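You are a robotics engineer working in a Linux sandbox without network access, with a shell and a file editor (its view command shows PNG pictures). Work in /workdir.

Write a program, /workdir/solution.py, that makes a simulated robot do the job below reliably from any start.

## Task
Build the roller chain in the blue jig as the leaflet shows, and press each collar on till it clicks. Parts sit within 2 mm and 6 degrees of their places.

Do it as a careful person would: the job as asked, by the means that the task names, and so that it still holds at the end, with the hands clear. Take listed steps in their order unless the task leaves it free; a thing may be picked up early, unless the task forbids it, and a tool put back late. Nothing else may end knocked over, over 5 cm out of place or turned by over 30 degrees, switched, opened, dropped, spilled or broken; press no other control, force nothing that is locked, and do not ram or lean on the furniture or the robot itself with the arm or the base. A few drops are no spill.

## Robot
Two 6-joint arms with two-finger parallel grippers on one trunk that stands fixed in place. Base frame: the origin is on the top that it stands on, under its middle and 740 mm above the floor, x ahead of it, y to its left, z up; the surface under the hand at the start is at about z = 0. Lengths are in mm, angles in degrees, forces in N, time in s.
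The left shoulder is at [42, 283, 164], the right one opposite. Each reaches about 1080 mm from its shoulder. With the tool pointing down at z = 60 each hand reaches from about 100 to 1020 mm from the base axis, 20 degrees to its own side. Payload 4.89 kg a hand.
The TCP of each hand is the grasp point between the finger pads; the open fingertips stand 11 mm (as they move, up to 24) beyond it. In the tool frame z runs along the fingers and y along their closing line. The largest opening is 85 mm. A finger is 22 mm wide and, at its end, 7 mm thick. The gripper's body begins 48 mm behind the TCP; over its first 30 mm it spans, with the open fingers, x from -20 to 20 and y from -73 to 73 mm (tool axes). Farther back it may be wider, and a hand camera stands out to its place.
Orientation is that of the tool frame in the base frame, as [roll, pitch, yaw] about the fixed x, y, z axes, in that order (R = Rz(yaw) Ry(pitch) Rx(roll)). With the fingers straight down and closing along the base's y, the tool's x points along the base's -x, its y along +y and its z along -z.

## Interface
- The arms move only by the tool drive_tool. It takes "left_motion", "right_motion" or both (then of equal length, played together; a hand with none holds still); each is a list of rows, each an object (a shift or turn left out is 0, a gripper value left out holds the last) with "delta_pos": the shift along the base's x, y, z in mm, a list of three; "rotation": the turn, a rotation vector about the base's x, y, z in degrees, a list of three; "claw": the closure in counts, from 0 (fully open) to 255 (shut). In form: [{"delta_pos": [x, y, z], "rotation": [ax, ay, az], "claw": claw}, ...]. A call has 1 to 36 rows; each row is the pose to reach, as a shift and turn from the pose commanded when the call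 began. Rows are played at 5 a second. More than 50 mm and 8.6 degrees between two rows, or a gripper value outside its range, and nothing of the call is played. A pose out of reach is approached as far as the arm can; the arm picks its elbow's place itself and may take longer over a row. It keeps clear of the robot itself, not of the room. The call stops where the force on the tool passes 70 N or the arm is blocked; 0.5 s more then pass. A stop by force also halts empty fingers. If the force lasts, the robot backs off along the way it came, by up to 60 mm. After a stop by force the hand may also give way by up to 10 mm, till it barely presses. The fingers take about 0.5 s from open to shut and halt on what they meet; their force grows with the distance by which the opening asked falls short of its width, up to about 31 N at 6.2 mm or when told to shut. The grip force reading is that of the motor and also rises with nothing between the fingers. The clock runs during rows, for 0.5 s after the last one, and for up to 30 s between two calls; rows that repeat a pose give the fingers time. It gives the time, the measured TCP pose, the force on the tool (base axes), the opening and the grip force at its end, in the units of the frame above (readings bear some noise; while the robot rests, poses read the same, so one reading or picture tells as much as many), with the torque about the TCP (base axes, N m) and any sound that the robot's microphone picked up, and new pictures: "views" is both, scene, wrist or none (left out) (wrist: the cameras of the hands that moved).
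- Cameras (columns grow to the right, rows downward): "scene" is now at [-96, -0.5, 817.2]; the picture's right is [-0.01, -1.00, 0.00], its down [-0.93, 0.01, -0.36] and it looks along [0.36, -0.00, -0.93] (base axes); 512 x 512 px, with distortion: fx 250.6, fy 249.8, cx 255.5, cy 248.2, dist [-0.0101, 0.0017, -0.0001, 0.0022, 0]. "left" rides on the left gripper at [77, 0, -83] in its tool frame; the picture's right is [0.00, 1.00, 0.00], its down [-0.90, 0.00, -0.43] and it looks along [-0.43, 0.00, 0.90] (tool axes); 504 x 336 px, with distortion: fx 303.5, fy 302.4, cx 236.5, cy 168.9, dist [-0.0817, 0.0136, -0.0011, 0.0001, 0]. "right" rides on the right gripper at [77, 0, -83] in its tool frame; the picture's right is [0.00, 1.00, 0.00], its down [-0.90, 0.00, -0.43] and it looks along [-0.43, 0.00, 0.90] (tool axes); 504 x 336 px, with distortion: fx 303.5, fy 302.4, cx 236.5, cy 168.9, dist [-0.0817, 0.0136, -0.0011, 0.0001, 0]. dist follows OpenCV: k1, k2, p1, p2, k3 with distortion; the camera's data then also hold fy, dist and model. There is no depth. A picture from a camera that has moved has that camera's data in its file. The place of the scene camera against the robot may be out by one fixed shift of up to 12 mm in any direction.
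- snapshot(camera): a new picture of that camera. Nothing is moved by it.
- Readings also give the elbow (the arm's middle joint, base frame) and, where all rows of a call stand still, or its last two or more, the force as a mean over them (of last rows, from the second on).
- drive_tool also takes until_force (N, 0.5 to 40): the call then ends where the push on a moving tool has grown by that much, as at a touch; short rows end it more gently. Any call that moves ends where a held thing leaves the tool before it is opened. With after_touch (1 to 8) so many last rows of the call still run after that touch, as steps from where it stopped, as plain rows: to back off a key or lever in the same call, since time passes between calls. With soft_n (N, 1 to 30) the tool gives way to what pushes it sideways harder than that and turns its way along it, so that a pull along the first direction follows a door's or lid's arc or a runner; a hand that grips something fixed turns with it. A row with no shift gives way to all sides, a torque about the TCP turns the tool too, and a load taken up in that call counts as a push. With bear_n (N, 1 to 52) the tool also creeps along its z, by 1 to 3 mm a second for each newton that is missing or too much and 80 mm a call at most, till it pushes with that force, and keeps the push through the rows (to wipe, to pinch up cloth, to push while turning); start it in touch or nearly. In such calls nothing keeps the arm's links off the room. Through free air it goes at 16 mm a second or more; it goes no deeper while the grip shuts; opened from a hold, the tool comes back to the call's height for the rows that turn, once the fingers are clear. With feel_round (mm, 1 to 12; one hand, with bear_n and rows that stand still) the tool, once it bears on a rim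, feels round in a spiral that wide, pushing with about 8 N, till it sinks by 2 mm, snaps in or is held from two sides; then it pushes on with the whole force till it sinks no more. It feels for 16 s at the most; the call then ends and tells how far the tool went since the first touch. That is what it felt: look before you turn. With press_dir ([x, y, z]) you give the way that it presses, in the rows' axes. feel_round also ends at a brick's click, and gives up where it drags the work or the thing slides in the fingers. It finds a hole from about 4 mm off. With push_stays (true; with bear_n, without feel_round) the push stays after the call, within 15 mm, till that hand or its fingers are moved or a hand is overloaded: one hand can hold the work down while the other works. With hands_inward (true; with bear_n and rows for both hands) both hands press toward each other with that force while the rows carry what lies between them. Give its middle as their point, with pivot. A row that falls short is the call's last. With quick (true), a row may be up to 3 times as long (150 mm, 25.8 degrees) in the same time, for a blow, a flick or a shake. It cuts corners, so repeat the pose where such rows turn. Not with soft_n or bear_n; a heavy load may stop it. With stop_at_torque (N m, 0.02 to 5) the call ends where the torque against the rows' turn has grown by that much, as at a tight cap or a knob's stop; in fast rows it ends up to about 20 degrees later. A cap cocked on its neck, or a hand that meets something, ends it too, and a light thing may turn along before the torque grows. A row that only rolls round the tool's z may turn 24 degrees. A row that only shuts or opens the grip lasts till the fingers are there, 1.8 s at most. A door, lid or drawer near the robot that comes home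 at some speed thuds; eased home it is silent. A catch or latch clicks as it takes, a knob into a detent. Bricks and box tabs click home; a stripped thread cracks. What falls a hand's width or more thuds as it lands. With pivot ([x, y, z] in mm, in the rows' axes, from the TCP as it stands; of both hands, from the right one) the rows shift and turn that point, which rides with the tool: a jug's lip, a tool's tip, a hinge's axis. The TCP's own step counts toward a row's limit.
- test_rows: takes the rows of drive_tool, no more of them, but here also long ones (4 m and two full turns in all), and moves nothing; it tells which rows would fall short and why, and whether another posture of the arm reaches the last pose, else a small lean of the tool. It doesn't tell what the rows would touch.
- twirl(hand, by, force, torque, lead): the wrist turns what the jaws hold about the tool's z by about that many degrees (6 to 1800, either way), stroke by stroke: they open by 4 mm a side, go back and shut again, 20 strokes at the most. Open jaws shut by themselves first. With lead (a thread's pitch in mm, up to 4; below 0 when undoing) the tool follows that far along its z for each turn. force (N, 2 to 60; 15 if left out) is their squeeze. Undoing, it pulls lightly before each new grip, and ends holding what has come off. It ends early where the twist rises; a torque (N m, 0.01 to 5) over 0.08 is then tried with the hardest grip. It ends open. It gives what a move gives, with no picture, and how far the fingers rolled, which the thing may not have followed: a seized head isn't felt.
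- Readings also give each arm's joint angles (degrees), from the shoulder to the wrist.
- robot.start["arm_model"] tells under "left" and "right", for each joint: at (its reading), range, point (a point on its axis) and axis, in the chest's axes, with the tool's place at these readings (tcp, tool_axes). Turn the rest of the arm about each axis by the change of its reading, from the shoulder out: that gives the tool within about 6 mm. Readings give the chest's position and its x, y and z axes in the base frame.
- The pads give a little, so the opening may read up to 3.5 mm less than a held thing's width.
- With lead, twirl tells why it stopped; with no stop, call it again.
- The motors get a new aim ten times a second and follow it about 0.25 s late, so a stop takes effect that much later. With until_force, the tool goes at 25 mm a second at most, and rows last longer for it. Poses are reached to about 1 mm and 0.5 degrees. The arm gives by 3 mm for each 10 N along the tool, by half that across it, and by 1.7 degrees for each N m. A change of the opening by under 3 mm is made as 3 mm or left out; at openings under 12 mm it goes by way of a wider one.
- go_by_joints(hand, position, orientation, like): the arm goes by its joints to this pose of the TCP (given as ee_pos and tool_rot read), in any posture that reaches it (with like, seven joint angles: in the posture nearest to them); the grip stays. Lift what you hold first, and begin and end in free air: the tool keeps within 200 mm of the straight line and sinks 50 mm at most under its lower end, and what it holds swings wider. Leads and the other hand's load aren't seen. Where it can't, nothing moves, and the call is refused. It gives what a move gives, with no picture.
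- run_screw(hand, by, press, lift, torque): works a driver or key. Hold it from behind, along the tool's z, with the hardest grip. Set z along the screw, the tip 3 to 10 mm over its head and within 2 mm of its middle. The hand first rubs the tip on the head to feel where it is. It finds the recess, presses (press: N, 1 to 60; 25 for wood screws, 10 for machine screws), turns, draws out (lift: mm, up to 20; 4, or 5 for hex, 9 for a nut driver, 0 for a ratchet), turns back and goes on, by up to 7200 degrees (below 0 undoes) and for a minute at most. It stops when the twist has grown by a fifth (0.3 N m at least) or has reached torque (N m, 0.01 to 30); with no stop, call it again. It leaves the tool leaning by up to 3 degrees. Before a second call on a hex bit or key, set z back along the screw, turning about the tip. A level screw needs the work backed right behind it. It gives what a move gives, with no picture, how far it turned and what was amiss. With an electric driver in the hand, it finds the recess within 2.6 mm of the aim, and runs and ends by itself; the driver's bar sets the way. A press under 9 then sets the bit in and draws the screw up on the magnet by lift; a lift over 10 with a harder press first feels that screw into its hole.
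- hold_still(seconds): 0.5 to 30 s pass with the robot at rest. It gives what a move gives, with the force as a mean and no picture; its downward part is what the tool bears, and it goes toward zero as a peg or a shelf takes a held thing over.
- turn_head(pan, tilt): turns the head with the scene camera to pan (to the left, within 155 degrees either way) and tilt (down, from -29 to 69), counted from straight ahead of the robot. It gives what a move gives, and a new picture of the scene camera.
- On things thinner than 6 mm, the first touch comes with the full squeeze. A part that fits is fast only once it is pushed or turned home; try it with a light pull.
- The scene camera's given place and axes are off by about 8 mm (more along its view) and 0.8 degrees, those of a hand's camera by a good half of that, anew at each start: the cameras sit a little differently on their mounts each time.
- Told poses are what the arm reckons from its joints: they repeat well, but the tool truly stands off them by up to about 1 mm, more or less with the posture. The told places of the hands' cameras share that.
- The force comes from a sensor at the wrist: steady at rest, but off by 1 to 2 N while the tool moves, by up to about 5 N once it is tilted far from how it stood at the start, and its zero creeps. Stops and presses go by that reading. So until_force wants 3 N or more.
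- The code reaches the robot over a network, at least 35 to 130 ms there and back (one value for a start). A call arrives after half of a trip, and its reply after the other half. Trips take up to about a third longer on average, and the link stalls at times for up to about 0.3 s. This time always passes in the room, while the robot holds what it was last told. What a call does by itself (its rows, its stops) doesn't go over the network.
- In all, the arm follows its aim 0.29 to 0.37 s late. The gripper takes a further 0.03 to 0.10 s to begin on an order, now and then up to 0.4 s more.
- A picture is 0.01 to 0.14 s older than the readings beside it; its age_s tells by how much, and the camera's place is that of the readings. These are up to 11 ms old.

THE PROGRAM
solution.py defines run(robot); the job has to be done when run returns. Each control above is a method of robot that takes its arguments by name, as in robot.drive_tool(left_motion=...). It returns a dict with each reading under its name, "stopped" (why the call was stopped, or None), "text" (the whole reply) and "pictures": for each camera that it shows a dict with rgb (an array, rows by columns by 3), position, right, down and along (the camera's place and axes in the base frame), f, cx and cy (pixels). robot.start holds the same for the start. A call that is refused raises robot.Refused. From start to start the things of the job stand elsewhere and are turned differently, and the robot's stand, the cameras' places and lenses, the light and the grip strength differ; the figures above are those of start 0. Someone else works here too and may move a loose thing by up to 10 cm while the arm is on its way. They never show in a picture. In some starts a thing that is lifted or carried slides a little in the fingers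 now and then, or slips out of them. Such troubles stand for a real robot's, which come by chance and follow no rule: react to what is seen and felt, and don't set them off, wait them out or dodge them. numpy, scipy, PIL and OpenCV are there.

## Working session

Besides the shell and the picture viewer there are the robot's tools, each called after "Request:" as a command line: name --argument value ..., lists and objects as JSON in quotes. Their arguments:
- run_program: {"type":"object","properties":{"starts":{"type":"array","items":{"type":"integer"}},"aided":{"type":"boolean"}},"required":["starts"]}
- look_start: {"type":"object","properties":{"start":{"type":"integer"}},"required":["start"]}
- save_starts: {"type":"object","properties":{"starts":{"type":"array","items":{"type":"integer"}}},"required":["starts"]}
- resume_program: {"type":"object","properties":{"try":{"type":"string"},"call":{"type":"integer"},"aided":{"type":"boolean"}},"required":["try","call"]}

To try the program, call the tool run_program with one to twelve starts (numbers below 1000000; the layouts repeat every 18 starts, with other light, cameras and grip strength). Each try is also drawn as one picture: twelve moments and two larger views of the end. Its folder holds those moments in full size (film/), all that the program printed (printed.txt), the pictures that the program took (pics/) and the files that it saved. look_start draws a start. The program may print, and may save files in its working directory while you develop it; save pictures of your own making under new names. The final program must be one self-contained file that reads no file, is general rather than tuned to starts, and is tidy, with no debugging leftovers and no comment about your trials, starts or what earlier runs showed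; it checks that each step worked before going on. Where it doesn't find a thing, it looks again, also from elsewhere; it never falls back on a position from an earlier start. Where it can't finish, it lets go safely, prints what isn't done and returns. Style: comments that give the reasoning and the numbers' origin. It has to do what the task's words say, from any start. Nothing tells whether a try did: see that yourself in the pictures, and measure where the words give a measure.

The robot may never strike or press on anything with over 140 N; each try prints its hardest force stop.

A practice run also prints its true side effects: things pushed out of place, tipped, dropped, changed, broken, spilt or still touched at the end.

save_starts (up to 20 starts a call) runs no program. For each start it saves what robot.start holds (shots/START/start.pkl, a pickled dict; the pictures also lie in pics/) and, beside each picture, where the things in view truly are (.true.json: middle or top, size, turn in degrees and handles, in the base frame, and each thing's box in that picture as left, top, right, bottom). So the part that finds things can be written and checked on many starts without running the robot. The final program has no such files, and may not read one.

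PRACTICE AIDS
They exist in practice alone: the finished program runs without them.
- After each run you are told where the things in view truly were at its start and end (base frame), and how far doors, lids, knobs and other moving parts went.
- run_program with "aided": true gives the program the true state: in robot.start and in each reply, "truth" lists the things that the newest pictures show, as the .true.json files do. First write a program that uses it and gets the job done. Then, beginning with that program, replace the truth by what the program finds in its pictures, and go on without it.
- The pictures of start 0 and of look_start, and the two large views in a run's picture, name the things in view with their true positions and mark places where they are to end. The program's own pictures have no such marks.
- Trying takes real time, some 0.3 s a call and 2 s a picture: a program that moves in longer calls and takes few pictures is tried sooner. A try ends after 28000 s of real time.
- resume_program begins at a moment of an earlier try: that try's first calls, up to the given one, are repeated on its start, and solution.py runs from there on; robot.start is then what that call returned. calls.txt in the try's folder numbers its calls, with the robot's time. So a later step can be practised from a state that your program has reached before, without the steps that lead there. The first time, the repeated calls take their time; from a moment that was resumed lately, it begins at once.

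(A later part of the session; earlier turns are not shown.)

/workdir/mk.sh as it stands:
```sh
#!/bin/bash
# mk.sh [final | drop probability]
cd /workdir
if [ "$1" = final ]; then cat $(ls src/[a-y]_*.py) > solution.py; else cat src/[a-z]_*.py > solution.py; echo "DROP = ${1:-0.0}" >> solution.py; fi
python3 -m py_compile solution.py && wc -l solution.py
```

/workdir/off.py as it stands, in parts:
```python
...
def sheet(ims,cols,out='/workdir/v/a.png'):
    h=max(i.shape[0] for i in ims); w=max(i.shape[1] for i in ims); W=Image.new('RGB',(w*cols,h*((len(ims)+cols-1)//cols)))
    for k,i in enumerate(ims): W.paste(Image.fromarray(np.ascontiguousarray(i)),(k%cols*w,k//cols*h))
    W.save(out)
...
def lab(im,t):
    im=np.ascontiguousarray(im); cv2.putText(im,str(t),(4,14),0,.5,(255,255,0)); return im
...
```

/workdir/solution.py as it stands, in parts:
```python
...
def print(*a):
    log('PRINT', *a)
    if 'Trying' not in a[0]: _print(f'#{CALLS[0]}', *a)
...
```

```bash
cd /workdir && cp -r src src_bak9 && ./mk.sh final && awk 'length>120{print FILENAME": "FNR": "length}' solution.py; python3 -m pyflakes solution.py 2>&1 | head; python3 - <<'E'
import re,ast
s=open('/workdir/solution.py').read()
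t=ast.parse(s)
names=set()
for n in ast.walk(t):
    if isinstance(n,(ast.FunctionDef,ast.ClassDef)): names.add(n.name)
    if isinstance(n,ast.Name) and isinstance(n.ctx,ast.Store): names.add(n.id)
    if isinstance(n,ast.Attribute) and isinstance(n.ctx,ast.Store): names.add(n.attr)
print([n for n in names if len(re.findall(r'\b'+n+r'\b',s))<2])
E
diff <(cat src_bak8/[a-y]_*.py) solution.py | grep '^[<>]' | cut -c1-135
```

```text
2079 solution.py
python3.13: No module named pyflakes
['run']
> PIN_TOP = POCKET_FLOOR + HEIGHT["pin"]
< def fit(pictures, outline_of, start, spread, reaches, images=None):
> def fit(pictures, outline_of, start, spread, reaches, images=None, first=0.0):
<     spread says how far each parameter may be expected to stray from its start. Edges are sought
<     anew in each round, with shorter reach; the Cauchy loss disregards those of other things.
>     spread says how far each parameter may be expected to stray from its start, and first is a guess at
>     that. Edges are sought anew in each round, with shorter reach; the Cauchy loss disregards those of
>     other things.
<     values = start.copy()
>     values = start + first
<     # The scene camera may have put the jig 25 mm out, so first try at which shift it is blue within and not without.
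>     # The scene camera may have put the jig 35 mm out, so first try at which shift it is blue within and not without.
<     shifts = grid_points(np.arange(-36, 37, 3.0), np.arange(-36, 37, 3.0), 0.0).reshape(-1, 3)
>     shifts = grid_points(np.arange(-51, 52, 3.0), np.arange(-51, 52, 3.0), 0.0).reshape(-1, 3)
< def align(scene, jig):
<     """Corrects the scene camera's told place, which puts things up to 25 mm out, by the known jig."""
> def align(scene, seen, jig):
>     """Corrects the scene camera's told place by the known jig, which it had shown at seen."""
<     fit([scene], rim, np.zeros(6), (7, 7, 9, 0.6, 0.6, 0.6), (12, 8, 5, 3, 2), [scene.patches("blue")])
>     # It may be out by more than half the jig's width, and would then take one long edge for the other.
>     first = np.r_[scene.told_axes @ (jig[0] - seen[0]), 0, 0, 0]
>     fit([scene], rim, np.zeros(6), (7, 7, 9, 0.6, 0.6, 0.6), (5, 4, 3, 2), [scene.patches("blue")], first)
<     for place, _ in plan.peaks(cv2.GaussianBlur(scores.max(0), (0, 0), 1.0), 0.5, 25, 5):
>     # A link's outline is telling enough for weaker bars to be tried too.
>     for place, _ in plan.peaks(cv2.GaussianBlur(scores.max(0), (0, 0), 1.0), 0.35 if kind == "link" else 0.5, 25, 5):
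<         # Plates are 1.6 to 3 times as bright as the mat and yellowish, links 0.8 to 1.9 times and bluish.
>         # Plates are yellowish and links bluish, both less so the more they glint; only plates glint until
>         # they clip. By this measure plates come to 0.1 or more, and links to 0.045 at the most.
<         beside = np.concatenate([face + 19 * heading(bearing(b - a) + side) for side in (90, -90)])
<         on_rest = picture.at(picture.colour("wood"), beside).mean() > 0.25
<         kind = "plate" if brightness + 5 * (red - blue) + 0.5 * on_rest > 1.95 else "link"
>         clipped = np.median(picture.at(picture.clipped, face), axis=0).max()
>         kind = "plate" if red - blue + 0.04 * brightness + 0.05 * clipped > 0.07 else "link"
< def find_parts(plan, on_edge=False):
> def find_parts(plan, plate_fell):
>     """Once a plate has fallen, it may also stand on its edge or be caught on the pins' tips."""
>     tops = [HEIGHT["plate"], HEIGHT["link"], HEIGHT["link"] + JIG_TOP, *[PIN_TOP] * plate_fell]
<              *find_plates(plan, HEIGHT["plate"]), *find_plates(plan, HEIGHT["link"]),
<              *find_plates(plan, HEIGHT["link"] + JIG_TOP)]
>              *(part for top in tops for part in find_plates(plan, top))]
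<             *(find_lying(plan, "plate", LENGTH + 3, 10.0, 21.0, parts) if on_edge else ())]
>             *(find_lying(plan, "plate", LENGTH + 3, 10.0, 21.0, parts) if plate_fell else ())]
<     elif best.score < 0.8 and kind != "pin":
>     elif best.score < (0.8 if kind != "pin" else 0.55 * part.lying):
<         white = cv2.GaussianBlur(scene.colour("grey"), (0, 0), 1.5)
>         # Paper that is brighter than any mat counts whatever its hue.
>         white = cv2.GaussianBlur(np.maximum(scene.colour("grey"), ramp(scene.smooth[..., 1], 130, 180)), (0, 0), 1.5)
>         self.lost = None  # the kind of part that has been sought all over the mat in vain
<         # The mat ends at a wall on the right and at the back.
>         # The mat ends at a wall on the right and at the back. Where the elbows' blue caps glint they have
>         # the mat's hue, but are 200 or more bright in the balanced picture, and the mat 135 at the most.
<         mat = (scene.sample(scene.colour("mat"), scene.pixels(wide)) > 0.5) & scene.shows(wide)
>         dull = scene.colour("mat") * (scene.smooth[..., 1] < 160)
>         mat = (scene.sample(dull, scene.pixels(wide)) > 0.5) & scene.shows(wide)
<         for part in sorted(find_parts(plan, on_edge=bool(self.plate_falls)), key=lambda part: -part.score):
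>         for part in sorted(find_parts(plan, bool(self.plate_falls)), key=lambda part: -part.score):
<             twice = any(in_line(picture, part, other) for other in found + self.built)
>             near = [other for other in self.built if part.top[2] < other.top[2] + 25]
>             twice = any(in_line(picture, part, other) for other in found + near)
<             if part.score >= self.SURE and left[part.kind] and not (printed or twice or post or rim):
>             # Lying on the jig, against it or across another part, only half of a part's outline shows.
>             half_seen = part.kind == self.lost and part.lying and (on_jig[:2] < np.add(JIG_HALF, 60)).all()
>             sure = part.score >= (0.4 if half_seen else self.SURE)
>             if sure and left[part.kind] and not (printed or twice or post or rim):
<         on_jig = {JIG_TOP, *(round(other.top[2], 1) for other in self.built if other.kind not in ROUND)}
>         bearers = [other for other in self.built if other.kind not in ROUND or part.kind not in ROUND]
>         on_jig = {JIG_TOP, *(round(other.top[2], 1) for other in bearers)}
<         self.holding, self.clicked = None, False
>         self.holding, self.clicked, self.knocks = None, False, 0
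>                 self.knocks += bool(stopped) and "left the tool" not in stopped
<         tips = max(part.floor, under) + TIPS[kind]
>         # Wide fingers still come down as they shut, and have to be on the floor before they meet a plate's ends.
>         tips = max(part.floor, under) + TIPS[kind] - (kind == "plate" and width == LENGTH)
< PIN_TOP = POCKET_FLOOR + HEIGHT["pin"]
> KNOCKS = 4  # hard stops that are put down to chance; more mean that something unseen is in the way
<         align(scene, self.jigs["left"])
>         align(scene, jig, self.jigs["left"])
>     def seek(self, kind):
>         """Looks for a kind of part where nothing was seen yet, then everywhere, then less strictly by the jig."""
>         def missing():
>             return all(part.kind != kind for part in self.bench.trusted())
> 
>         self.search()
>         if missing():
>             self.unsearched = 1.0 * self.mat
>             self.search()
>         if missing():
>             self.bench.lost, self.looks_left, self.used_views = kind, 12, []
>             self.suspect(self.bench.jig[0])
>             self.search()
> 
<         if not found or found.score < (0.45 if found.lying else 0.55):
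>         if not found or found.score < (0.55 if not found.lying else 0.35 if bench.lost else 0.45):
>         # Fingertips that meet the fixed jig can jolt the wrist hard, so the lower plates slide the last 2.5 mm.
>         lowest = pose[2] + (2.5 if seat.origin[2] == JIG_TOP else -2)
<                 arms.go(at_height(aim, pose[2] - 2), step=3, touch=6)
>                 arms.go(at_height(aim, lowest), step=3, touch=6)
<                 if arms.tool()[0][2] - pose[2] < (2.6 if kind == "pin" else 4):
>                 if arms.tool()[0][2] - pose[2] < (2.6 if kind == "pin" else 4.5):
<         self.looks_left, self.detour = LOOKS, DETOUR
>         self.looks_left, self.detour, self.bench.lost = LOOKS, DETOUR, None
<     def check_pins(self):
<         """A falling part may have knocked over a pin that no plate holds yet."""
<         for seat in self.filled:
<             held = any(other.kind == "plate" and gap(other.origin, seat.origin) < PITCH for other in self.filled)
<             if seat.kind == "pin" and not held:
>     def check_seats(self):
>         """A falling part may have knocked out a pin, or a plate with its pins, unless a link ties them down."""
>         for seat in sorted(self.filled, key=lambda seat: -seat.origin[2]):
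>             above = [other for other in self.filled if other.origin[2] > seat.origin[2]]
>             if seat.origin[2] <= JIG_TOP and all(gap(other.origin, seat.origin) > PITCH for other in above):
<         self.search()
<         if not any(part.kind == seat.kind for part in bench.trusted()):
<             self.unsearched = 1.0 * self.mat
<             self.search()
>         self.seek(seat.kind)
<             self.check_pins()
>             self.check_seats()
>             if self.arms.knocks > KNOCKS:
>                 raise GiveUp("the arm keeps running into something")
```

Request:
run_program --starts '[248,249,250,251,252,253,254,255,256,257,258,259]'

```text
start 248: the program ran to its end; ended at 699 s after 252 calls; force stops 0; side effects: none; picture: runs/049_start248/film.png
truly, at the start (base frame, mm): chain pin middle [91.0, 192.0, 22.0], turned 133.0 degrees; outer plate middle [146.0, -296.0, 18.0], turned -100.0 degrees; chain pin middle [415.0, 249.0, 22.0], turned 116.0 degrees; outer plate middle [189.0, -304.0, 18.0], turned -100.0 degrees; chain pin middle [179.0, -54.0, 22.0], turned -72.0 degrees; outer plate middle [232.0, -312.0, 18.0], turned -100.0 degrees; chain pin middle [201.0, 66.0, 22.0], turned -102.0 degrees; outer plate middle [275.0, -320.0, 18.0], turned -100.0 degrees; roller link middle [364.0, -193.0, 10.0], turned -118.0 degrees; roller link middle [362.0, -75.0, 10.0], turned 157.0 degrees; roller link middle [515.0, -308.0, 10.0], turned -178.0 degrees; collar middle [392.0, -24.0, 5.0], turned -162.0 degrees; collar middle [120.0, -37.0, 5.0], turned -30.0 degrees; leaflet middle [571.0, 18.0, 133.0], turned -81.0 degrees; white pin board middle [315.0, 205.0, 9.0], turned -90.0 degrees; sanding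 pad middle [375.0, 385.0, 13.0]
truly, at the end (base frame, mm): chain pin middle [265.0, -65.0, 32.0], turned 134.0 degrees; outer plate middle [266.0, 10.0, 40.0], turned -90.0 degrees; outer plate middle [265.0, -90.0, 40.0], turned -90.0 degrees; chain pin middle [265.0, 35.0, 32.0], turned -72.0 degrees; outer plate middle [266.0, 10.0, 16.0], turned -90.0 degrees; chain pin middle [265.0, -15.0, 32.0], turned -101.0 degrees; outer plate middle [265.0, -90.0, 16.0], turned -90.0 degrees; roller link middle [265.0, -140.0, 28.0], turned -90.0 degrees; roller link middle [265.0, 60.0, 28.0], turned 90.0 degrees; roller link middle [266.0, -40.0, 28.0], turned -90.0 degrees; collar middle [266.0, -15.0, 47.0], turned -18.0 degrees; collar middle [265.0, -65.0, 47.0], turned -163.0 degrees; collar middle [265.0, -115.0, 47.0], turned 175.0 degrees; collar middle [265.0, 35.0, 47.0], turned -15.0 degrees
Trying again, as the fingers closed to 0 mm, not 17.
Trying again, as the collar isn't where it was.
The chain is built, and every collar clicked.

start 249: the program ran to its end; ended at 678 s after 254 calls; force stops 0; side effects: none; picture: runs/049_start249/film.png
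truly, at the start (base frame, mm): chain pin middle [354.0, -27.0, 22.0], turned 25.0 degrees; outer plate middle [219.0, -353.0, 18.0], turned -124.0 degrees; outer plate middle [255.0, -378.0, 18.0], turned -124.0 degrees; outer plate middle [292.0, -402.0, 18.0], turned -124.0 degrees; outer plate middle [328.0, -427.0, 18.0], turned -124.0 degrees; roller link middle [341.0, -189.0, 10.0], turned 92.0 degrees; roller link middle [405.0, -145.0, 10.0], turned -111.0 degrees; roller link middle [150.0, -203.0, 10.0], turned -2.0 degrees; collar middle [407.0, -67.0, 5.0], turned -132.0 degrees; collar middle [359.0, -61.0, 5.0], turned -99.0 degrees; leaflet middle [564.0, -8.0, 133.0], turned -92.0 degrees; plate rest middle [273.0, -390.0, 8.0], turned -124.0 degrees; white pin board middle [315.0, 155.0, 9.0], turned -90.0 degrees
truly, at the end (base frame, mm): chain pin middle [265.0, -115.0, 32.0], turned 25.0 degrees; outer plate middle [265.0, -140.0, 40.0], turned -90.0 degrees; chain pin middle [265.0, -65.0, 32.0], turned -61.0 degrees; outer plate middle [265.0, -40.0, 16.0], turned -90.0 degrees; chain pin middle [265.0, -165.0, 32.0], turned -41.0 degrees; outer plate middle [265.0, -140.0, 16.0], turned -90.0 degrees; chain pin middle [265.0, -15.0, 32.0], turned -53.0 degrees; outer plate middle [265.0, -40.0, 40.0], turned -90.0 degrees; roller link middle [265.0, -190.0, 28.0], turned 90.0 degrees; roller link middle [265.0, -90.0, 28.0], turned -90.0 degrees; roller link middle [265.0, 10.0, 28.0], turned -90.0 degrees; collar middle [265.0, -65.0, 47.0], turned -133.0 degrees; collar middle [265.0, -165.0, 47.0], turned -130.0 degrees; collar middle [265.0, -15.0, 47.0], turned 125.0 degrees; collar middle [265.0, -115.0, 47.0], turned -100.0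 degrees
Trying again, as the part slipped out of the fingers.
Trying again, as the plate isn't on its seat.
The chain is built, and every collar clicked.

start 250: the program ran to its end; ended at 612 s after 216 calls; force stops 0; side effects: none; picture: runs/049_start250/film.png
truly, at the start (base frame, mm): chain pin middle [380.0, 60.0, 22.0], turned 6.0 degrees; outer plate middle [258.0, -365.0, 18.0], turned -61.0 degrees; chain pin middle [154.0, 65.0, 22.0], turned -7.0 degrees; outer plate middle [297.0, -344.0, 18.0], turned -61.0 degrees; chain pin middle [338.0, 87.0, 22.0], turned 96.0 degrees; outer plate middle [335.0, -322.0, 18.0], turned -61.0 degrees; chain pin middle [100.0, 72.0, 22.0], turned -20.0 degrees; outer plate middle [373.0, -301.0, 18.0], turned -61.0 degrees; roller link middle [158.0, -200.0, 10.0], turned 40.0 degrees; roller link middle [177.0, -105.0, 10.0], turned -63.0 degrees; roller link middle [474.0, -333.0, 10.0], turned -125.0 degrees; collar middle [436.0, 270.0, 5.0], turned -89.0 degrees; collar middle [72.0, 178.0, 5.0], turned 26.0 degrees; collar middle [344.0, -17.0, 5.0], turned 35.0 degrees; leaflet middle [559.0, -13.0, 133.0], turned -90.0 degrees; plate rest middle [316.0, -333.0, 8.0], turned -61.0 degrees
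truly, at the end (base frame, mm): chain pin middle [265.0, -115.0, 32.0], turned 6.0 degrees; outer plate middle [266.0, -90.0, 40.0], turned -90.0 degrees; chain pin middle [265.0, -15.0, 32.0], turned -8.0 degrees; outer plate middle [266.0, 10.0, 40.0], turned -90.0 degrees; outer plate middle [265.0, 10.0, 16.0], turned -90.0 degrees; chain pin middle [265.0, 35.0, 32.0], turned -18.0 degrees; outer plate middle [265.0, -90.0, 16.0], turned -90.0 degrees; roller link middle [265.0, 60.0, 28.0], turned 91.0 degrees; roller link middle [265.0, -40.0, 28.0], turned -90.0 degrees; roller link middle [265.0, -140.0, 28.0], turned -90.0 degrees; collar middle [265.0, -65.0, 47.0], turned -89.0 degrees; collar middle [265.0, 35.0, 47.0], turned 52.0 degrees; collar middle [265.0, -15.0, 47.0], turned 45.0 degrees; collar middle [265.0, -115.0, 47.0], turned 36.0 degrees
The chain is built, and every collar clicked.

start 251: the program ran to its end; ended at 670 s after 239 calls; force stops 0; side effects: none; picture: runs/049_start251/film.png
truly, at the start (base frame, mm): chain pin middle [423.0, 179.0, 22.0], turned -98.0 degrees; outer plate middle [217.0, -297.0, 18.0], turned -70.0 degrees; outer plate middle [259.0, -282.0, 18.0], turned -70.0 degrees; outer plate middle [300.0, -267.0, 18.0], turned -70.0 degrees; outer plate middle [341.0, -251.0, 18.0], turned -70.0 degrees; roller link middle [99.0, 172.0, 10.0], turned 58.0 degrees; roller link middle [358.0, -129.0, 10.0], turned -59.0 degrees; roller link middle [407.0, -406.0, 10.0], turned -18.0 degrees; leaflet middle [553.0, -63.0, 133.0], turned -94.0 degrees; white pin board middle [315.0, 205.0, 9.0], turned -90.0 degrees; plate rest middle [279.0, -274.0, 8.0], turned -70.0 degrees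; sanding pad middle [375.0, 385.0, 13.0]; leaflet middle [629.0, 520.0, 133.0], turned -90.0 degrees
truly, at the end (base frame, mm): outer plate middle [265.0, 9.0, 40.0], turned -90.0 degrees; outer plate middle [266.0, -90.0, 40.0], turned -90.0 degrees; chain pin middle [265.0, 35.0, 32.0], turned -90.0 degrees; outer plate middle [265.0, 10.0, 16.0], turned -90.0 degrees; outer plate middle [265.0, -90.0, 16.0], turned -90.0 degrees; roller link middle [265.0, 60.0, 28.0], turned 91.0 degrees; roller link middle [265.0, -140.0, 28.0], turned -91.0 degrees; roller link middle [266.0, -40.0, 28.0], turned -90.0 degrees; collar middle [265.0, -65.0, 47.0], turned -174.0 degrees; collar middle [265.0, -15.0, 47.0], turned 112.0 degrees; collar middle [265.0, -115.0, 47.0], turned 12.0 degrees; collar middle [265.0, 35.0, 47.0], turned -105.0 degrees
The chain is built, and every collar clicked.

start 252: the program ran to its end; ended at 606 s after 214 calls; force stops 0; side effects: none; picture: runs/049_start252/film.png
truly, at the start (base frame, mm): outer plate middle [273.0, -297.0, 18.0], turned -77.0 degrees; outer plate middle [316.0, -287.0, 18.0], turned -77.0 degrees; chain pin middle [429.0, 165.0, 22.0], turned 30.0 degrees; outer plate middle [359.0, -277.0, 18.0], turned -77.0 degrees; outer plate middle [402.0, -267.0, 18.0], turned -77.0 degrees; roller link middle [162.0, -185.0, 10.0], turned -51.0 degrees; roller link middle [182.0, -3.0, 10.0], turned -48.0 degrees; roller link middle [51.0, -227.0, 10.0], turned -54.0 degrees; collar middle [402.0, -65.0, 5.0], turned -98.0 degrees; collar middle [440.0, 259.0, 5.0], turned 131.0 degrees; leaflet middle [571.0, -7.0, 133.0], turned -95.0 degrees; white pin board middle [315.0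, 205.0, 9.0], turned -90.0 degrees; plate rest middle [338.0, -282.0, 8.0], turned -77.0 degrees; sanding pad middle [375.0, 385.0, 13.0]; leaflet middle [629.0, 520.0, 133.0], turned -90.0 degrees; dish middle [268.0, 390.0, 8.0], turned -90.0 degrees
truly, at the end (base frame, mm): outer plate middle [265.0, -91.0, 40.0], turned -90.0 degrees; chain pin middle [265.0, 35.0, 32.0], turned -155.0 degrees; outer plate middle [266.0, 9.0, 40.0], turned -90.0 degrees; chain pin middle [265.0, -15.0, 32.0], turned 30.0 degrees; outer plate middle [265.0, -90.0, 16.0], turned -90.0 degrees; chain pin middle [265.0, -65.0, 32.0], turned 101.0 degrees; outer plate middle [265.0, 10.0, 16.0], turned -90.0 degrees; roller link middle [265.0, -41.0, 28.0], turned -90.0 degrees; roller link middle [265.0, -140.0, 28.0], turned -90.0 degrees; roller link middle [265.0, 60.0, 28.0], turned -89.0 degrees; collar middle [265.0, -65.0, 47.0], turned -99.0 degrees; collar middle [266.0, 34.0, 47.0], turned 132.0 degrees; collar middle [265.0, -115.0, 47.0], turned 3.0 degrees; collar middle [265.0, -15.0, 47.0], turned 46.0 degrees
Trying again, as the link isn't where it was.
Trying again, as the link isn't where it was.
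The chain is built, and every collar clicked.

start 253: the program ran to its end; ended at 687 s after 243 calls; force stops 0; side effects: none; picture: runs/049_start253/film.png
truly, at the start (base frame, mm): outer plate middle [225.0, -306.0, 18.0], turned -82.0 degrees; chain pin middle [310.0, 125.0, 22.0], turned 30.0 degrees; outer plate middle [269.0, -300.0, 18.0], turned -82.0 degrees; chain pin middle [152.0, 23.0, 22.0], turned -42.0 degrees; outer plate middle [312.0, -294.0, 18.0], turned -82.0 degrees; chain pin middle [185.0, -86.0, 22.0], turned 40.0 degrees; outer plate middle [356.0, -289.0, 18.0], turned -82.0 degrees; roller link middle [69.0, 134.0, 10.0], turned -57.0 degrees; roller link middle [496.0, 211.0, 10.0], turned -26.0 degrees; roller link middle [386.0, 91.0, 10.0], turned 122.0 degrees; collar middle [201.0, -146.0, 5.0], turned -148.0 degrees; collar middle [361.0, -17.0, 5.0], turned -52.0 degrees; collar middle [267.0, 3.0, 19.0], turned 72.0 degrees; leaflet middle [553.0, -61.0, 133.0], turned -88.0 degrees; plate rest middle [290.0, -297.0, 8.0], turned -82.0 degrees; white pin board middle [315.0, 205.0, 9.0], turned -90.0 degrees
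truly, at the end (base frame, mm): chain pin middle [265.0, 35.0, 32.0], turned -158.0 degrees; outer plate middle [265.0, 10.0, 16.0], turned -90.0 degrees; chain pin middle [265.0, -115.0, 32.0], turned 31.0 degrees; outer plate middle [265.0, -90.0, 16.0], turned -90.0 degrees; chain pin middle [265.0, -65.0, 32.0], turned -44.0 degrees; outer plate middle [265.0, -90.0, 40.0], turned -90.0 degrees; chain pin middle [265.0, -15.0, 32.0], turned 41.0 degrees; outer plate middle [266.0, 10.0, 40.0], turned -90.0 degrees; roller link middle [265.0, 60.0, 28.0], turned -89.0 degrees; roller link middle [265.0, -40.0, 28.0], turned -90.0 degrees; roller link middle [265.0, -140.0, 28.0], turned 90.0 degrees; collar middle [265.0, 34.0, 47.0], turned 129.0 degrees; collar middle [265.0, -15.0, 47.0], turned -148.0 degrees; collar middle [265.0, -115.0, 47.0], turned -51.0 degrees; collar middle [265.0, -65.0, 47.0], turned 74.0 degrees
Trying again, as the pin isn't where it was.
Trying again, as the pin isn't where it was.
Trying again, as the fingers closed to 0 mm, not 17.
Trying again, as the collar isn't where it was.
The chain is built, and every collar clicked.

start 254: the program ran to its end; ended at 657 s after 230 calls; force stops 0; side effects: none; picture: runs/049_start254/film.png
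truly, at the start (base frame, mm): chain pin middle [413.0, -40.0, 22.0], turned -116.0 degrees; outer plate middle [209.0, -301.0, 18.0], turned -99.0 degrees; outer plate middle [252.0, -308.0, 18.0], turned -99.0 degrees; outer plate middle [296.0, -315.0, 18.0], turned -99.0 degrees; roller link middle [120.0, -22.0, 10.0], turned 5.0 degrees; roller link middle [456.0, -293.0, 10.0], turned -169.0 degrees; roller link middle [328.0, -171.0, 10.0], turned 169.0 degrees; plate rest middle [230.0, -304.0, 8.0], turned -99.0 degrees; leaflet middle [539.0, -40.0, 133.0], turned -90.0 degrees
truly, at the end (base frame, mm): chain pin middle [265.0, -65.0, 32.0], turned 26.0 degrees; outer plate middle [265.0, 10.0, 40.0], turned -90.0 degrees; chain pin middle [265.0, 35.0, 32.0], turned -130.0 degrees; outer plate middle [265.0, -90.0, 40.0], turned -90.0 degrees; chain pin middle [265.0, -15.0, 32.0], turned 30.0 degrees; outer plate middle [265.0, 10.0, 16.0], turned -90.0 degrees; outer plate middle [265.0, -90.0, 16.0], turned -90.0 degrees; roller link middle [265.0, -40.0, 28.0], turned 90.0 degrees; roller link middle [265.0, 60.0, 28.0], turned -89.0 degrees; roller link middle [265.0, -140.0, 28.0], turned 90.0 degrees; collar middle [265.0, -65.0, 47.0], turned -69.0 degrees; collar middle [265.0, -115.0, 47.0], turned 123.0 degrees; collar middle [265.0, -15.0, 47.0], turned -11.0 degrees; collar middle [265.0, 35.0, 47.0], turned 99.0 degrees
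The chain is built, and every collar clicked.

start 255: the program ran to its end; ended at 715 s after 267 calls; force stops 0; side effects: none; picture: runs/049_start255/film.png
truly, at the start (base frame, mm): chain pin middle [491.0, 52.0, 22.0], turned 0.0 degrees; outer plate middle [258.0, -380.0, 18.0], turned -90.0 degrees; chain pin middle [387.0, -198.0, 22.0], turned -119.0 degrees; outer plate middle [302.0, -380.0, 18.0], turned -90.0 degrees; outer plate middle [346.0, -380.0, 18.0], turned -90.0 degrees; roller link middle [383.0, -95.0, 10.0], turned -53.0 degrees; roller link middle [176.0, -251.0, 10.0], turned 45.0 degrees; roller link middle [363.0, -5.0, 10.0], turned -1.0 degrees; collar middle [422.0, 175.0, 5.0], turned -50.0 degrees; leaflet middle [564.0, -195.0, 133.0], turned -81.0 degrees; white pin board middle [315.0, 105.0, 9.0], turned -90.0 degrees; sanding pad middle [375.0, 285.0, 13.0]; dish middle [268.0, 290.0, 8.0], turned -90.0 degrees
truly, at the end (base frame, mm): chain pin middle [265.0, -65.0, 32.0], turned -18.0 degrees; outer plate middle [265.0, -91.0, 40.0], turned -90.0 degrees; chain pin middle [265.0, -215.0, 32.0], turned 80.0 degrees; outer plate middle [265.0, -191.0, 40.0], turned -90.0 degrees; chain pin middle [265.0, -165.0, 32.0], turned -88.0 degrees; outer plate middle [265.0, -90.0, 16.0], turned -90.0 degrees; chain pin middle [265.0, -115.0, 32.0], turned -124.0 degrees; outer plate middle [265.0, -190.0, 16.0], turned -90.0 degrees; roller link middle [265.0, -240.0, 28.0], turned -91.0 degrees; roller link middle [265.0, -141.0, 28.0], turned 90.0 degrees; roller link middle [265.0, -40.0, 28.0], turned -89.0 degrees; collar middle [265.0, -165.0, 47.0], turned 82.0 degrees; collar middle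 [265.0, -115.0, 47.0], turned -49.0 degrees; collar middle [265.0, -65.0, 47.0], turned -132.0 degrees; collar middle [265.0, -215.0, 47.0], turned 71.0 degrees
Trying again, as the pin wouldn't go on to its seat.
The chain is built, and every collar clicked.

start 256: the program ran to its end; ended at 642 s after 228 calls; force stops 0; side effects: none; picture: runs/049_start256/film.png
truly, at the start (base frame, mm): chain pin middle [345.0, 269.0, 22.0], turned -55.0 degrees; outer plate middle [158.0, -289.0, 18.0], turned -92.0 degrees; chain pin middle [156.0, 258.0, 22.0], turned 76.0 degrees; outer plate middle [202.0, -290.0, 18.0], turned -92.0 degrees; chain pin middle [481.0, 216.0, 22.0], turned -33.0 degrees; outer plate middle [246.0, -291.0, 18.0], turned -92.0 degrees; outer plate middle [290.0, -293.0, 18.0], turned -92.0 degrees; roller link middle [97.0, -109.0, 10.0], turned 96.0 degrees; roller link middle [370.0, -40.0, 10.0], turned 175.0 degrees; roller link middle [467.0, -382.0, 10.0], turned -70.0 degrees; collar middle [174.0, -89.0, 5.0], turned -38.0 degrees; leaflet middle [572.0, -95.0, 133.0], turned -100.0 degrees; white pin board middle [315.0, 205.0, 9.0], turned -90.0 degrees; sanding pad middle [375.0, 385.0, 13.0]; plate rest middle [224.0, -291.0, 8.0], turned -92.0 degrees; leaflet middle [629.0, 520.0, 133.0], turned -90.0 degrees
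truly, at the end (base frame, mm): chain pin middle [265.0, -15.0, 32.0], turned -56.0 degrees; outer plate middle [265.0, 9.0, 40.0], turned -90.0 degrees; chain pin middle [265.0, 35.0, 32.0], turned 76.0 degrees; outer plate middle [266.0, -91.0, 40.0], turned -90.0 degrees; outer plate middle [265.0, 10.0, 16.0], turned -90.0 degrees; chain pin middle [265.0, -65.0, 32.0], turned -75.0 degrees; outer plate middle [265.0, -90.0, 16.0], turned -90.0 degrees; roller link middle [265.0, 60.0, 28.0], turned 91.0 degrees; roller link middle [265.0, -140.0, 28.0], turned 89.0 degrees; roller link middle [265.0, -41.0, 28.0], turned -90.0 degrees; collar middle [265.0, -66.0, 47.0], turned -153.0 degrees; collar middle [265.0, -115.0, 47.0], turned -39.0 degrees; collar middle [265.0, -15.0, 47.0], turned -17.0 degrees; collar middle [265.0, 35.0, 47.0], turned 136.0 degrees
Trying again, as the part slipped out of the fingers.
The chain is built, and every collar clicked.

start 257: the program ran to its end; ended at 643 s after 241 calls; force stops 0; side effects: none; picture: runs/049_start257/film.png
truly, at the start (base frame, mm): outer plate middle [275.0, -406.0, 18.0], turned -100.0 degrees; chain pin middle [472.0, 61.0, 22.0], turned -54.0 degrees; outer plate middle [318.0, -414.0, 18.0], turned -100.0 degrees; outer plate middle [361.0, -421.0, 18.0], turned -100.0 degrees; roller link middle [350.0, 11.0, 10.0], turned 154.0 degrees; roller link middle [68.0, -83.0, 10.0], turned -129.0 degrees; roller link middle [373.0, -147.0, 10.0], turned -10.0 degrees; collar middle [269.0, -129.0, 19.0], turned -68.0 degrees; collar middle [263.0, -216.0, 19.0], turned -137.0 degrees; collar middle [344.0, 176.0, 5.0], turned 141.0 degrees; collar middle [334.0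, -196.0, 5.0], turned -134.0 degrees; leaflet middle [550.0, -198.0, 133.0], turned -88.0 degrees; plate rest middle [296.0, -410.0, 8.0], turned -100.0 degrees; white pin board middle [315.0, 105.0, 9.0], turned -90.0 degrees; sanding pad middle [375.0, 285.0, 13.0]
truly, at the end (base frame, mm): outer plate middle [265.0, -90.0, 40.0], turned -90.0 degrees; chain pin middle [265.0, -165.0, 32.0], turned 143.0 degrees; outer plate middle [265.0, -190.0, 40.0], turned -90.0 degrees; chain pin middle [265.0, -65.0, 32.0], turned -54.0 degrees; outer plate middle [265.0, -90.0, 16.0], turned -90.0 degrees; chain pin middle [265.0, -115.0, 32.0], turned -127.0 degrees; outer plate middle [265.0, -190.0, 16.0], turned -90.0 degrees; roller link middle [265.0, -140.0, 28.0], turned 90.0 degrees; roller link middle [265.0, -40.0, 28.0], turned -90.0 degrees; roller link middle [265.0, -240.0, 28.0], turned -90.0 degrees; collar middle [265.0, -215.0, 47.0], turned -69.0 degrees; collar middle [265.0, -115.0, 47.0], turned -137.0 degrees; collar middle [265.0, -65.0, 47.0], turned 140.0 degrees; collar middle [265.0, -165.0, 47.0], turned -134.0 degrees
The chain is built, and every collar clicked.

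start 258: the program ran to its end; ended at 649 s after 242 calls; force stops 0; side effects: none; picture: runs/049_start258/film.png
truly, at the start (base frame, mm): chain pin middle [367.0, -75.0, 22.0], turned -49.0 degrees; outer plate middle [273.0, -353.0, 18.0], turned -94.0 degrees; outer plate middle [317.0, -357.0, 18.0], turned -94.0 degrees; roller link middle [369.0, -6.0, 10.0], turned -84.0 degrees; roller link middle [383.0, -242.0, 10.0], turned 94.0 degrees; roller link middle [316.0, -241.0, 10.0], turned -107.0 degrees; collar middle [463.0, 210.0, 5.0], turned 70.0 degrees; leaflet middle [576.0, -107.0, 133.0], turned -76.0 degrees; white pin board middle [315.0, 155.0, 9.0], turned -90.0 degrees; sanding pad middle [375.0, 335.0, 13.0]; leaflet middle [629.0, 470.0, 133.0], turned -90.0 degrees; plate rest middle [251.0, -352.0, 8.0], turned -94.0 degrees
truly, at the end (base frame, mm): chain pin middle [265.0, -165.0, 32.0], turned -34.0 degrees; outer plate middle [265.0, -40.0, 40.0], turned -90.0 degrees; chain pin middle [265.0, -115.0, 32.0], turned -53.0 degrees; outer plate middle [265.0, -140.0, 40.0], turned -90.0 degrees; chain pin middle [265.0, -65.0, 32.0], turned -52.0 degrees; chain pin middle [265.0, -15.0, 32.0], turned -167.0 degrees; outer plate middle [265.0, -140.0, 16.0], turned -90.0 degrees; roller link middle [265.0, -90.0, 28.0], turned -90.0 degrees; roller link middle [265.0, -190.0, 28.0], turned 90.0 degrees; roller link middle [265.0, 10.0, 28.0], turned -90.0 degrees; collar middle [265.0, -65.0, 47.0], turned 71.0 degrees; collar middle [265.0, -165.0, 47.0], turned -113.0 degrees; collar middle [265.0, -115.0, 47.0], turned 82.0 degrees
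Trying again, as the fingers closed to 0 mm, not 17.
Trying again, as the collar isn't where it was.
The chain is built, and every collar clicked.

start 259: the program ran to its end; ended at 668 s after 231 calls; force stops 0; side effects: none; picture: runs/049_start259/film.png
truly, at the start (base frame, mm): chain pin middle [303.0, 261.0, 22.0], turned 12.0 degrees; outer plate middle [350.0, -298.0, 18.0], turned -72.0 degrees; chain pin middle [181.0, 139.0, 22.0], turned -96.0 degrees; outer plate middle [392.0, -285.0, 18.0], turned -72.0 degrees; chain pin middle [370.0, -83.0, 22.0], turned 165.0 degrees; outer plate middle [434.0, -271.0, 18.0], turned -72.0 degrees; chain pin middle [191.0, 268.0, 22.0], turned 35.0 degrees; outer plate middle [475.0, -257.0, 18.0], turned -72.0 degrees; roller link middle [100.0, 49.0, 10.0], turned -7.0 degrees; roller link middle [361.0, 89.0, 10.0], turned -170.0 degrees; roller link middle [164.0, -32.0, 10.0], turned -41.0 degrees; collar middle [421.0, 255.0, 5.0], turned -148.0 degrees; collar middle [192.0, -137.0, 5.0], turned -146.0 degrees; leaflet middle [568.0, 37.0, 133.0], turned -90.0 degrees; leaflet middle [629.0, 520.0, 133.0], turned -90.0 degrees; case lid middle [375.0, 505.0, 17.0], turned -90.0 degrees
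truly, at the end (base frame, mm): chain pin middle [265.0, -15.0, 32.0], turned 11.0 degrees; outer plate middle [266.0, 10.0, 40.0], turned -90.0 degrees; chain pin middle [265.0, -115.0, 32.0], turned -98.0 degrees; outer plate middle [265.0, -90.0, 16.0], turned -90.0 degrees; chain pin middle [265.0, 35.0, 32.0], turned 165.0 degrees; outer plate middle [265.0, 10.0, 16.0], turned -90.0 degrees; chain pin middle [265.0, -65.0, 32.0], turned 35.0 degrees; outer plate middle [265.0, -90.0, 40.0], turned -90.0 degrees; roller link middle [265.0, 60.0, 28.0], turned -90.0 degrees; roller link middle [265.0, -140.0, 28.0], turned -91.0 degrees; roller link middle [266.0, -40.0, 28.0], turned -90.0 degrees; collar middle [265.0, 35.0, 47.0], turned 40.0 degrees; collar middle [265.0, -65.0, 47.0], turned -148.0 degrees; collar middle [265.0, -115.0, 47.0], turned -162.0 degrees; collar middle [265.0, -15.0, 47.0], turned -135.0 degrees
Trying again, as the collar isn't where it was.
Trying again, as the collar has slid in the fingers.
The chain is built, and every collar clicked.
```

View /workdir/runs/049_start258/film.png

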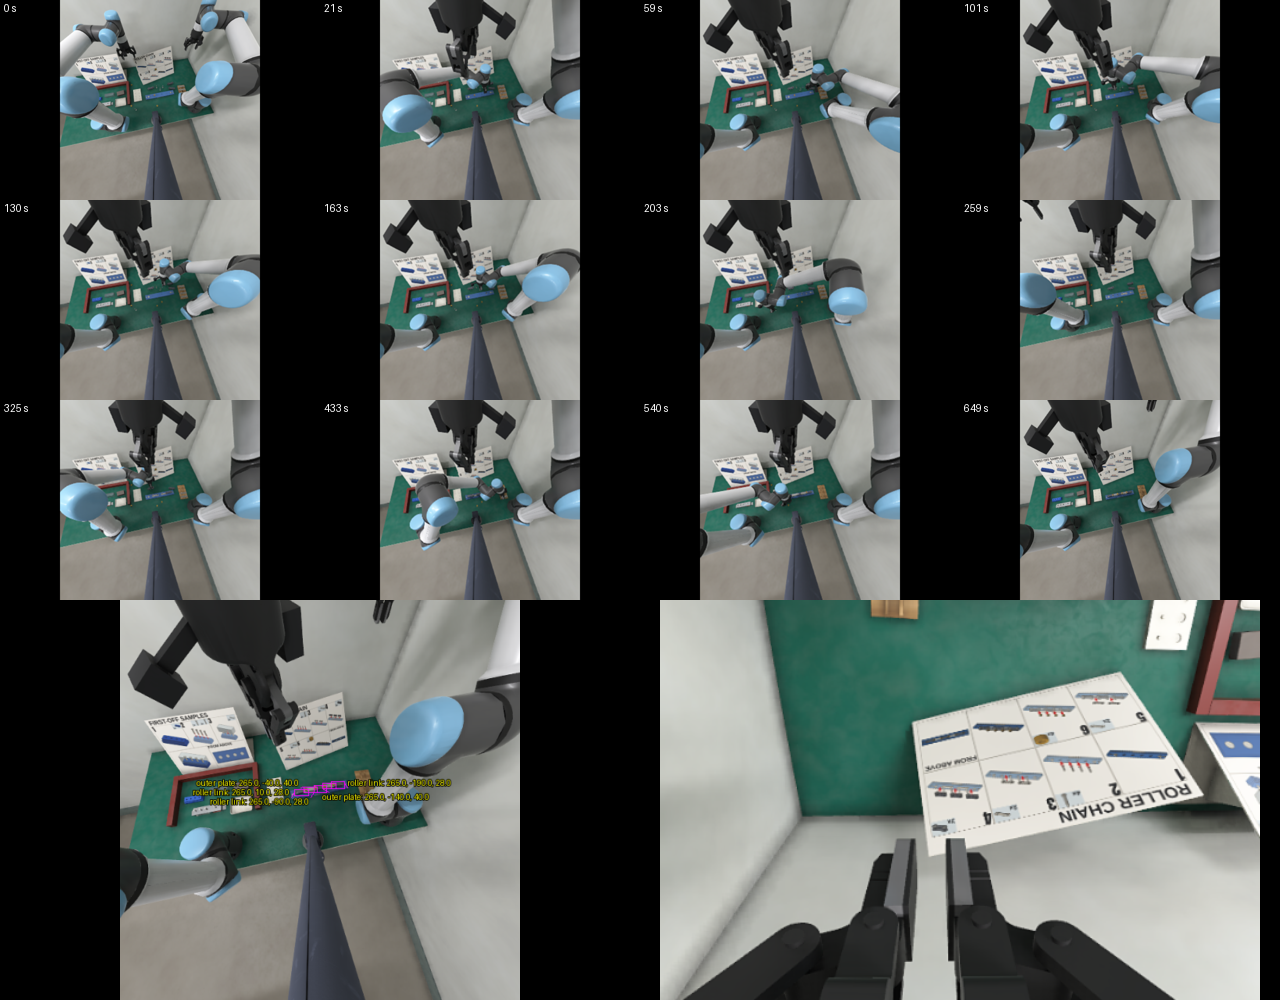

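```bash
cd /workdir && cp solution.py solution_049.py && ls runs/049_start258 runs/049_start258/film && for s in 255 258; do ls runs/049_start$s/pics | grep png | tr '\n' ' '; echo; done
```

```text
runs/049_start258:
calls.txt
film
film.png
pics
printed.txt
solution.py

runs/049_start258/film:
00_0s.png
01_21s.png
02_59s.png
03_101s.png
04_130s.png
05_163s.png
06_203s.png
07_259s.png
08_325s.png
09_433s.png
10_540s.png
11_649s.png
000_left.png 000_right.png 000_scene.png 004_scene.png 006_left.png 008_left.png 009_left.png 010_left.png 013_left.png 020_right.png 021_right.png 023_right.png 024_right.png 027_right.png 029_right.png 031_right.png 033_right.png 034_right.png 036_right.png 038_right.png 043_right.png 049_right.png 051_right.png 052_right.png 057_right.png 063_right.png 064_right.png 066_right.png 071_right.png 077_right.png 079_right.png 081_right.png 086_right.png 116_right.png 117_right.png 122_right.png 128_right.png 129_right.png 130_right.png 135_right.png 140_right.png 146_left.png 147_left.png 152_left.png 158_left.png 160_left.png 161_left.png 166_left.png 171_left.png 172_left.png 173_left.png 178_left.png 183_left.png 184_left.png 186_left.png 190_left.png 196_left.png 197_left.png 198_left.png 202_left.png 208_left.png 209_left.png 210_left.png 219_left.png 220_left.png 224_left.png 230_left.png 231_left.png 232_left.png 236_left.png 242_left.png 246_left.png 247_left.png 251_left.png 257_left.png 261_left.png 262_left.png 271_left.png 272_left.png 276_left.png 282_left.png 286_left.png 287_left.png 296_left.png 297_left.png 301_left.png 306_left.png 
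000_left.png 000_right.png 000_scene.png 004_scene.png 006_left.png 008_left.png 009_left.png 010_left.png 013_left.png 020_right.png 021_right.png 023_right.png 024_right.png 027_right.png 029_right.png 031_right.png 033_right.png 035_right.png 046_right.png 047_right.png 053_right.png 059_right.png 060_right.png 061_right.png 067_right.png 072_right.png 074_right.png 075_right.png 080_right.png 086_right.png 087_right.png 088_right.png 093_right.png 099_right.png 100_right.png 101_right.png 106_right.png 112_right.png 117_left.png 118_left.png 123_left.png 128_left.png 130_left.png 131_left.png 135_left.png 141_left.png 142_left.png 143_left.png 148_left.png 153_left.png 154_left.png 156_left.png 165_left.png 166_left.png 170_left.png 176_left.png 177_left.png 178_left.png 183_left.png 188_left.png 189_left.png 190_left.png 199_left.png 200_left.png 205_left.png 210_left.png 211_left.png 212_left.png 217_left.png 222_left.png 226_left.png 227_left.png 234_left.png 236_left.png 237_left.png 242_left.png 247_left.png 251_left.png 253_left.png 257_left.png 262_left.png 270_right.png 271_right.png 275_right.png 281_right.png 
```

```bash
cd /workdir && python3 - <<'E'
from off import *
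ims=[]
for s in range(248,260):
    f=sorted(glob.glob(f'/workdir/runs/049_start{s}/pics/*t.png'))[-1]
    ims.append(lab(np.array(Image.open(f).convert('RGB')),s))
sheet(ims,3)
ims=[]
for n in (79,81,86,116,117,122): ims.append(lab(np.array(Image.open(f'/workdir/runs/049_start255/pics/{n:03d}_right.png').convert('RGB')),n))
sheet(ims,3,'/workdir/v/b.png')
E
```

```text
(no output)
```

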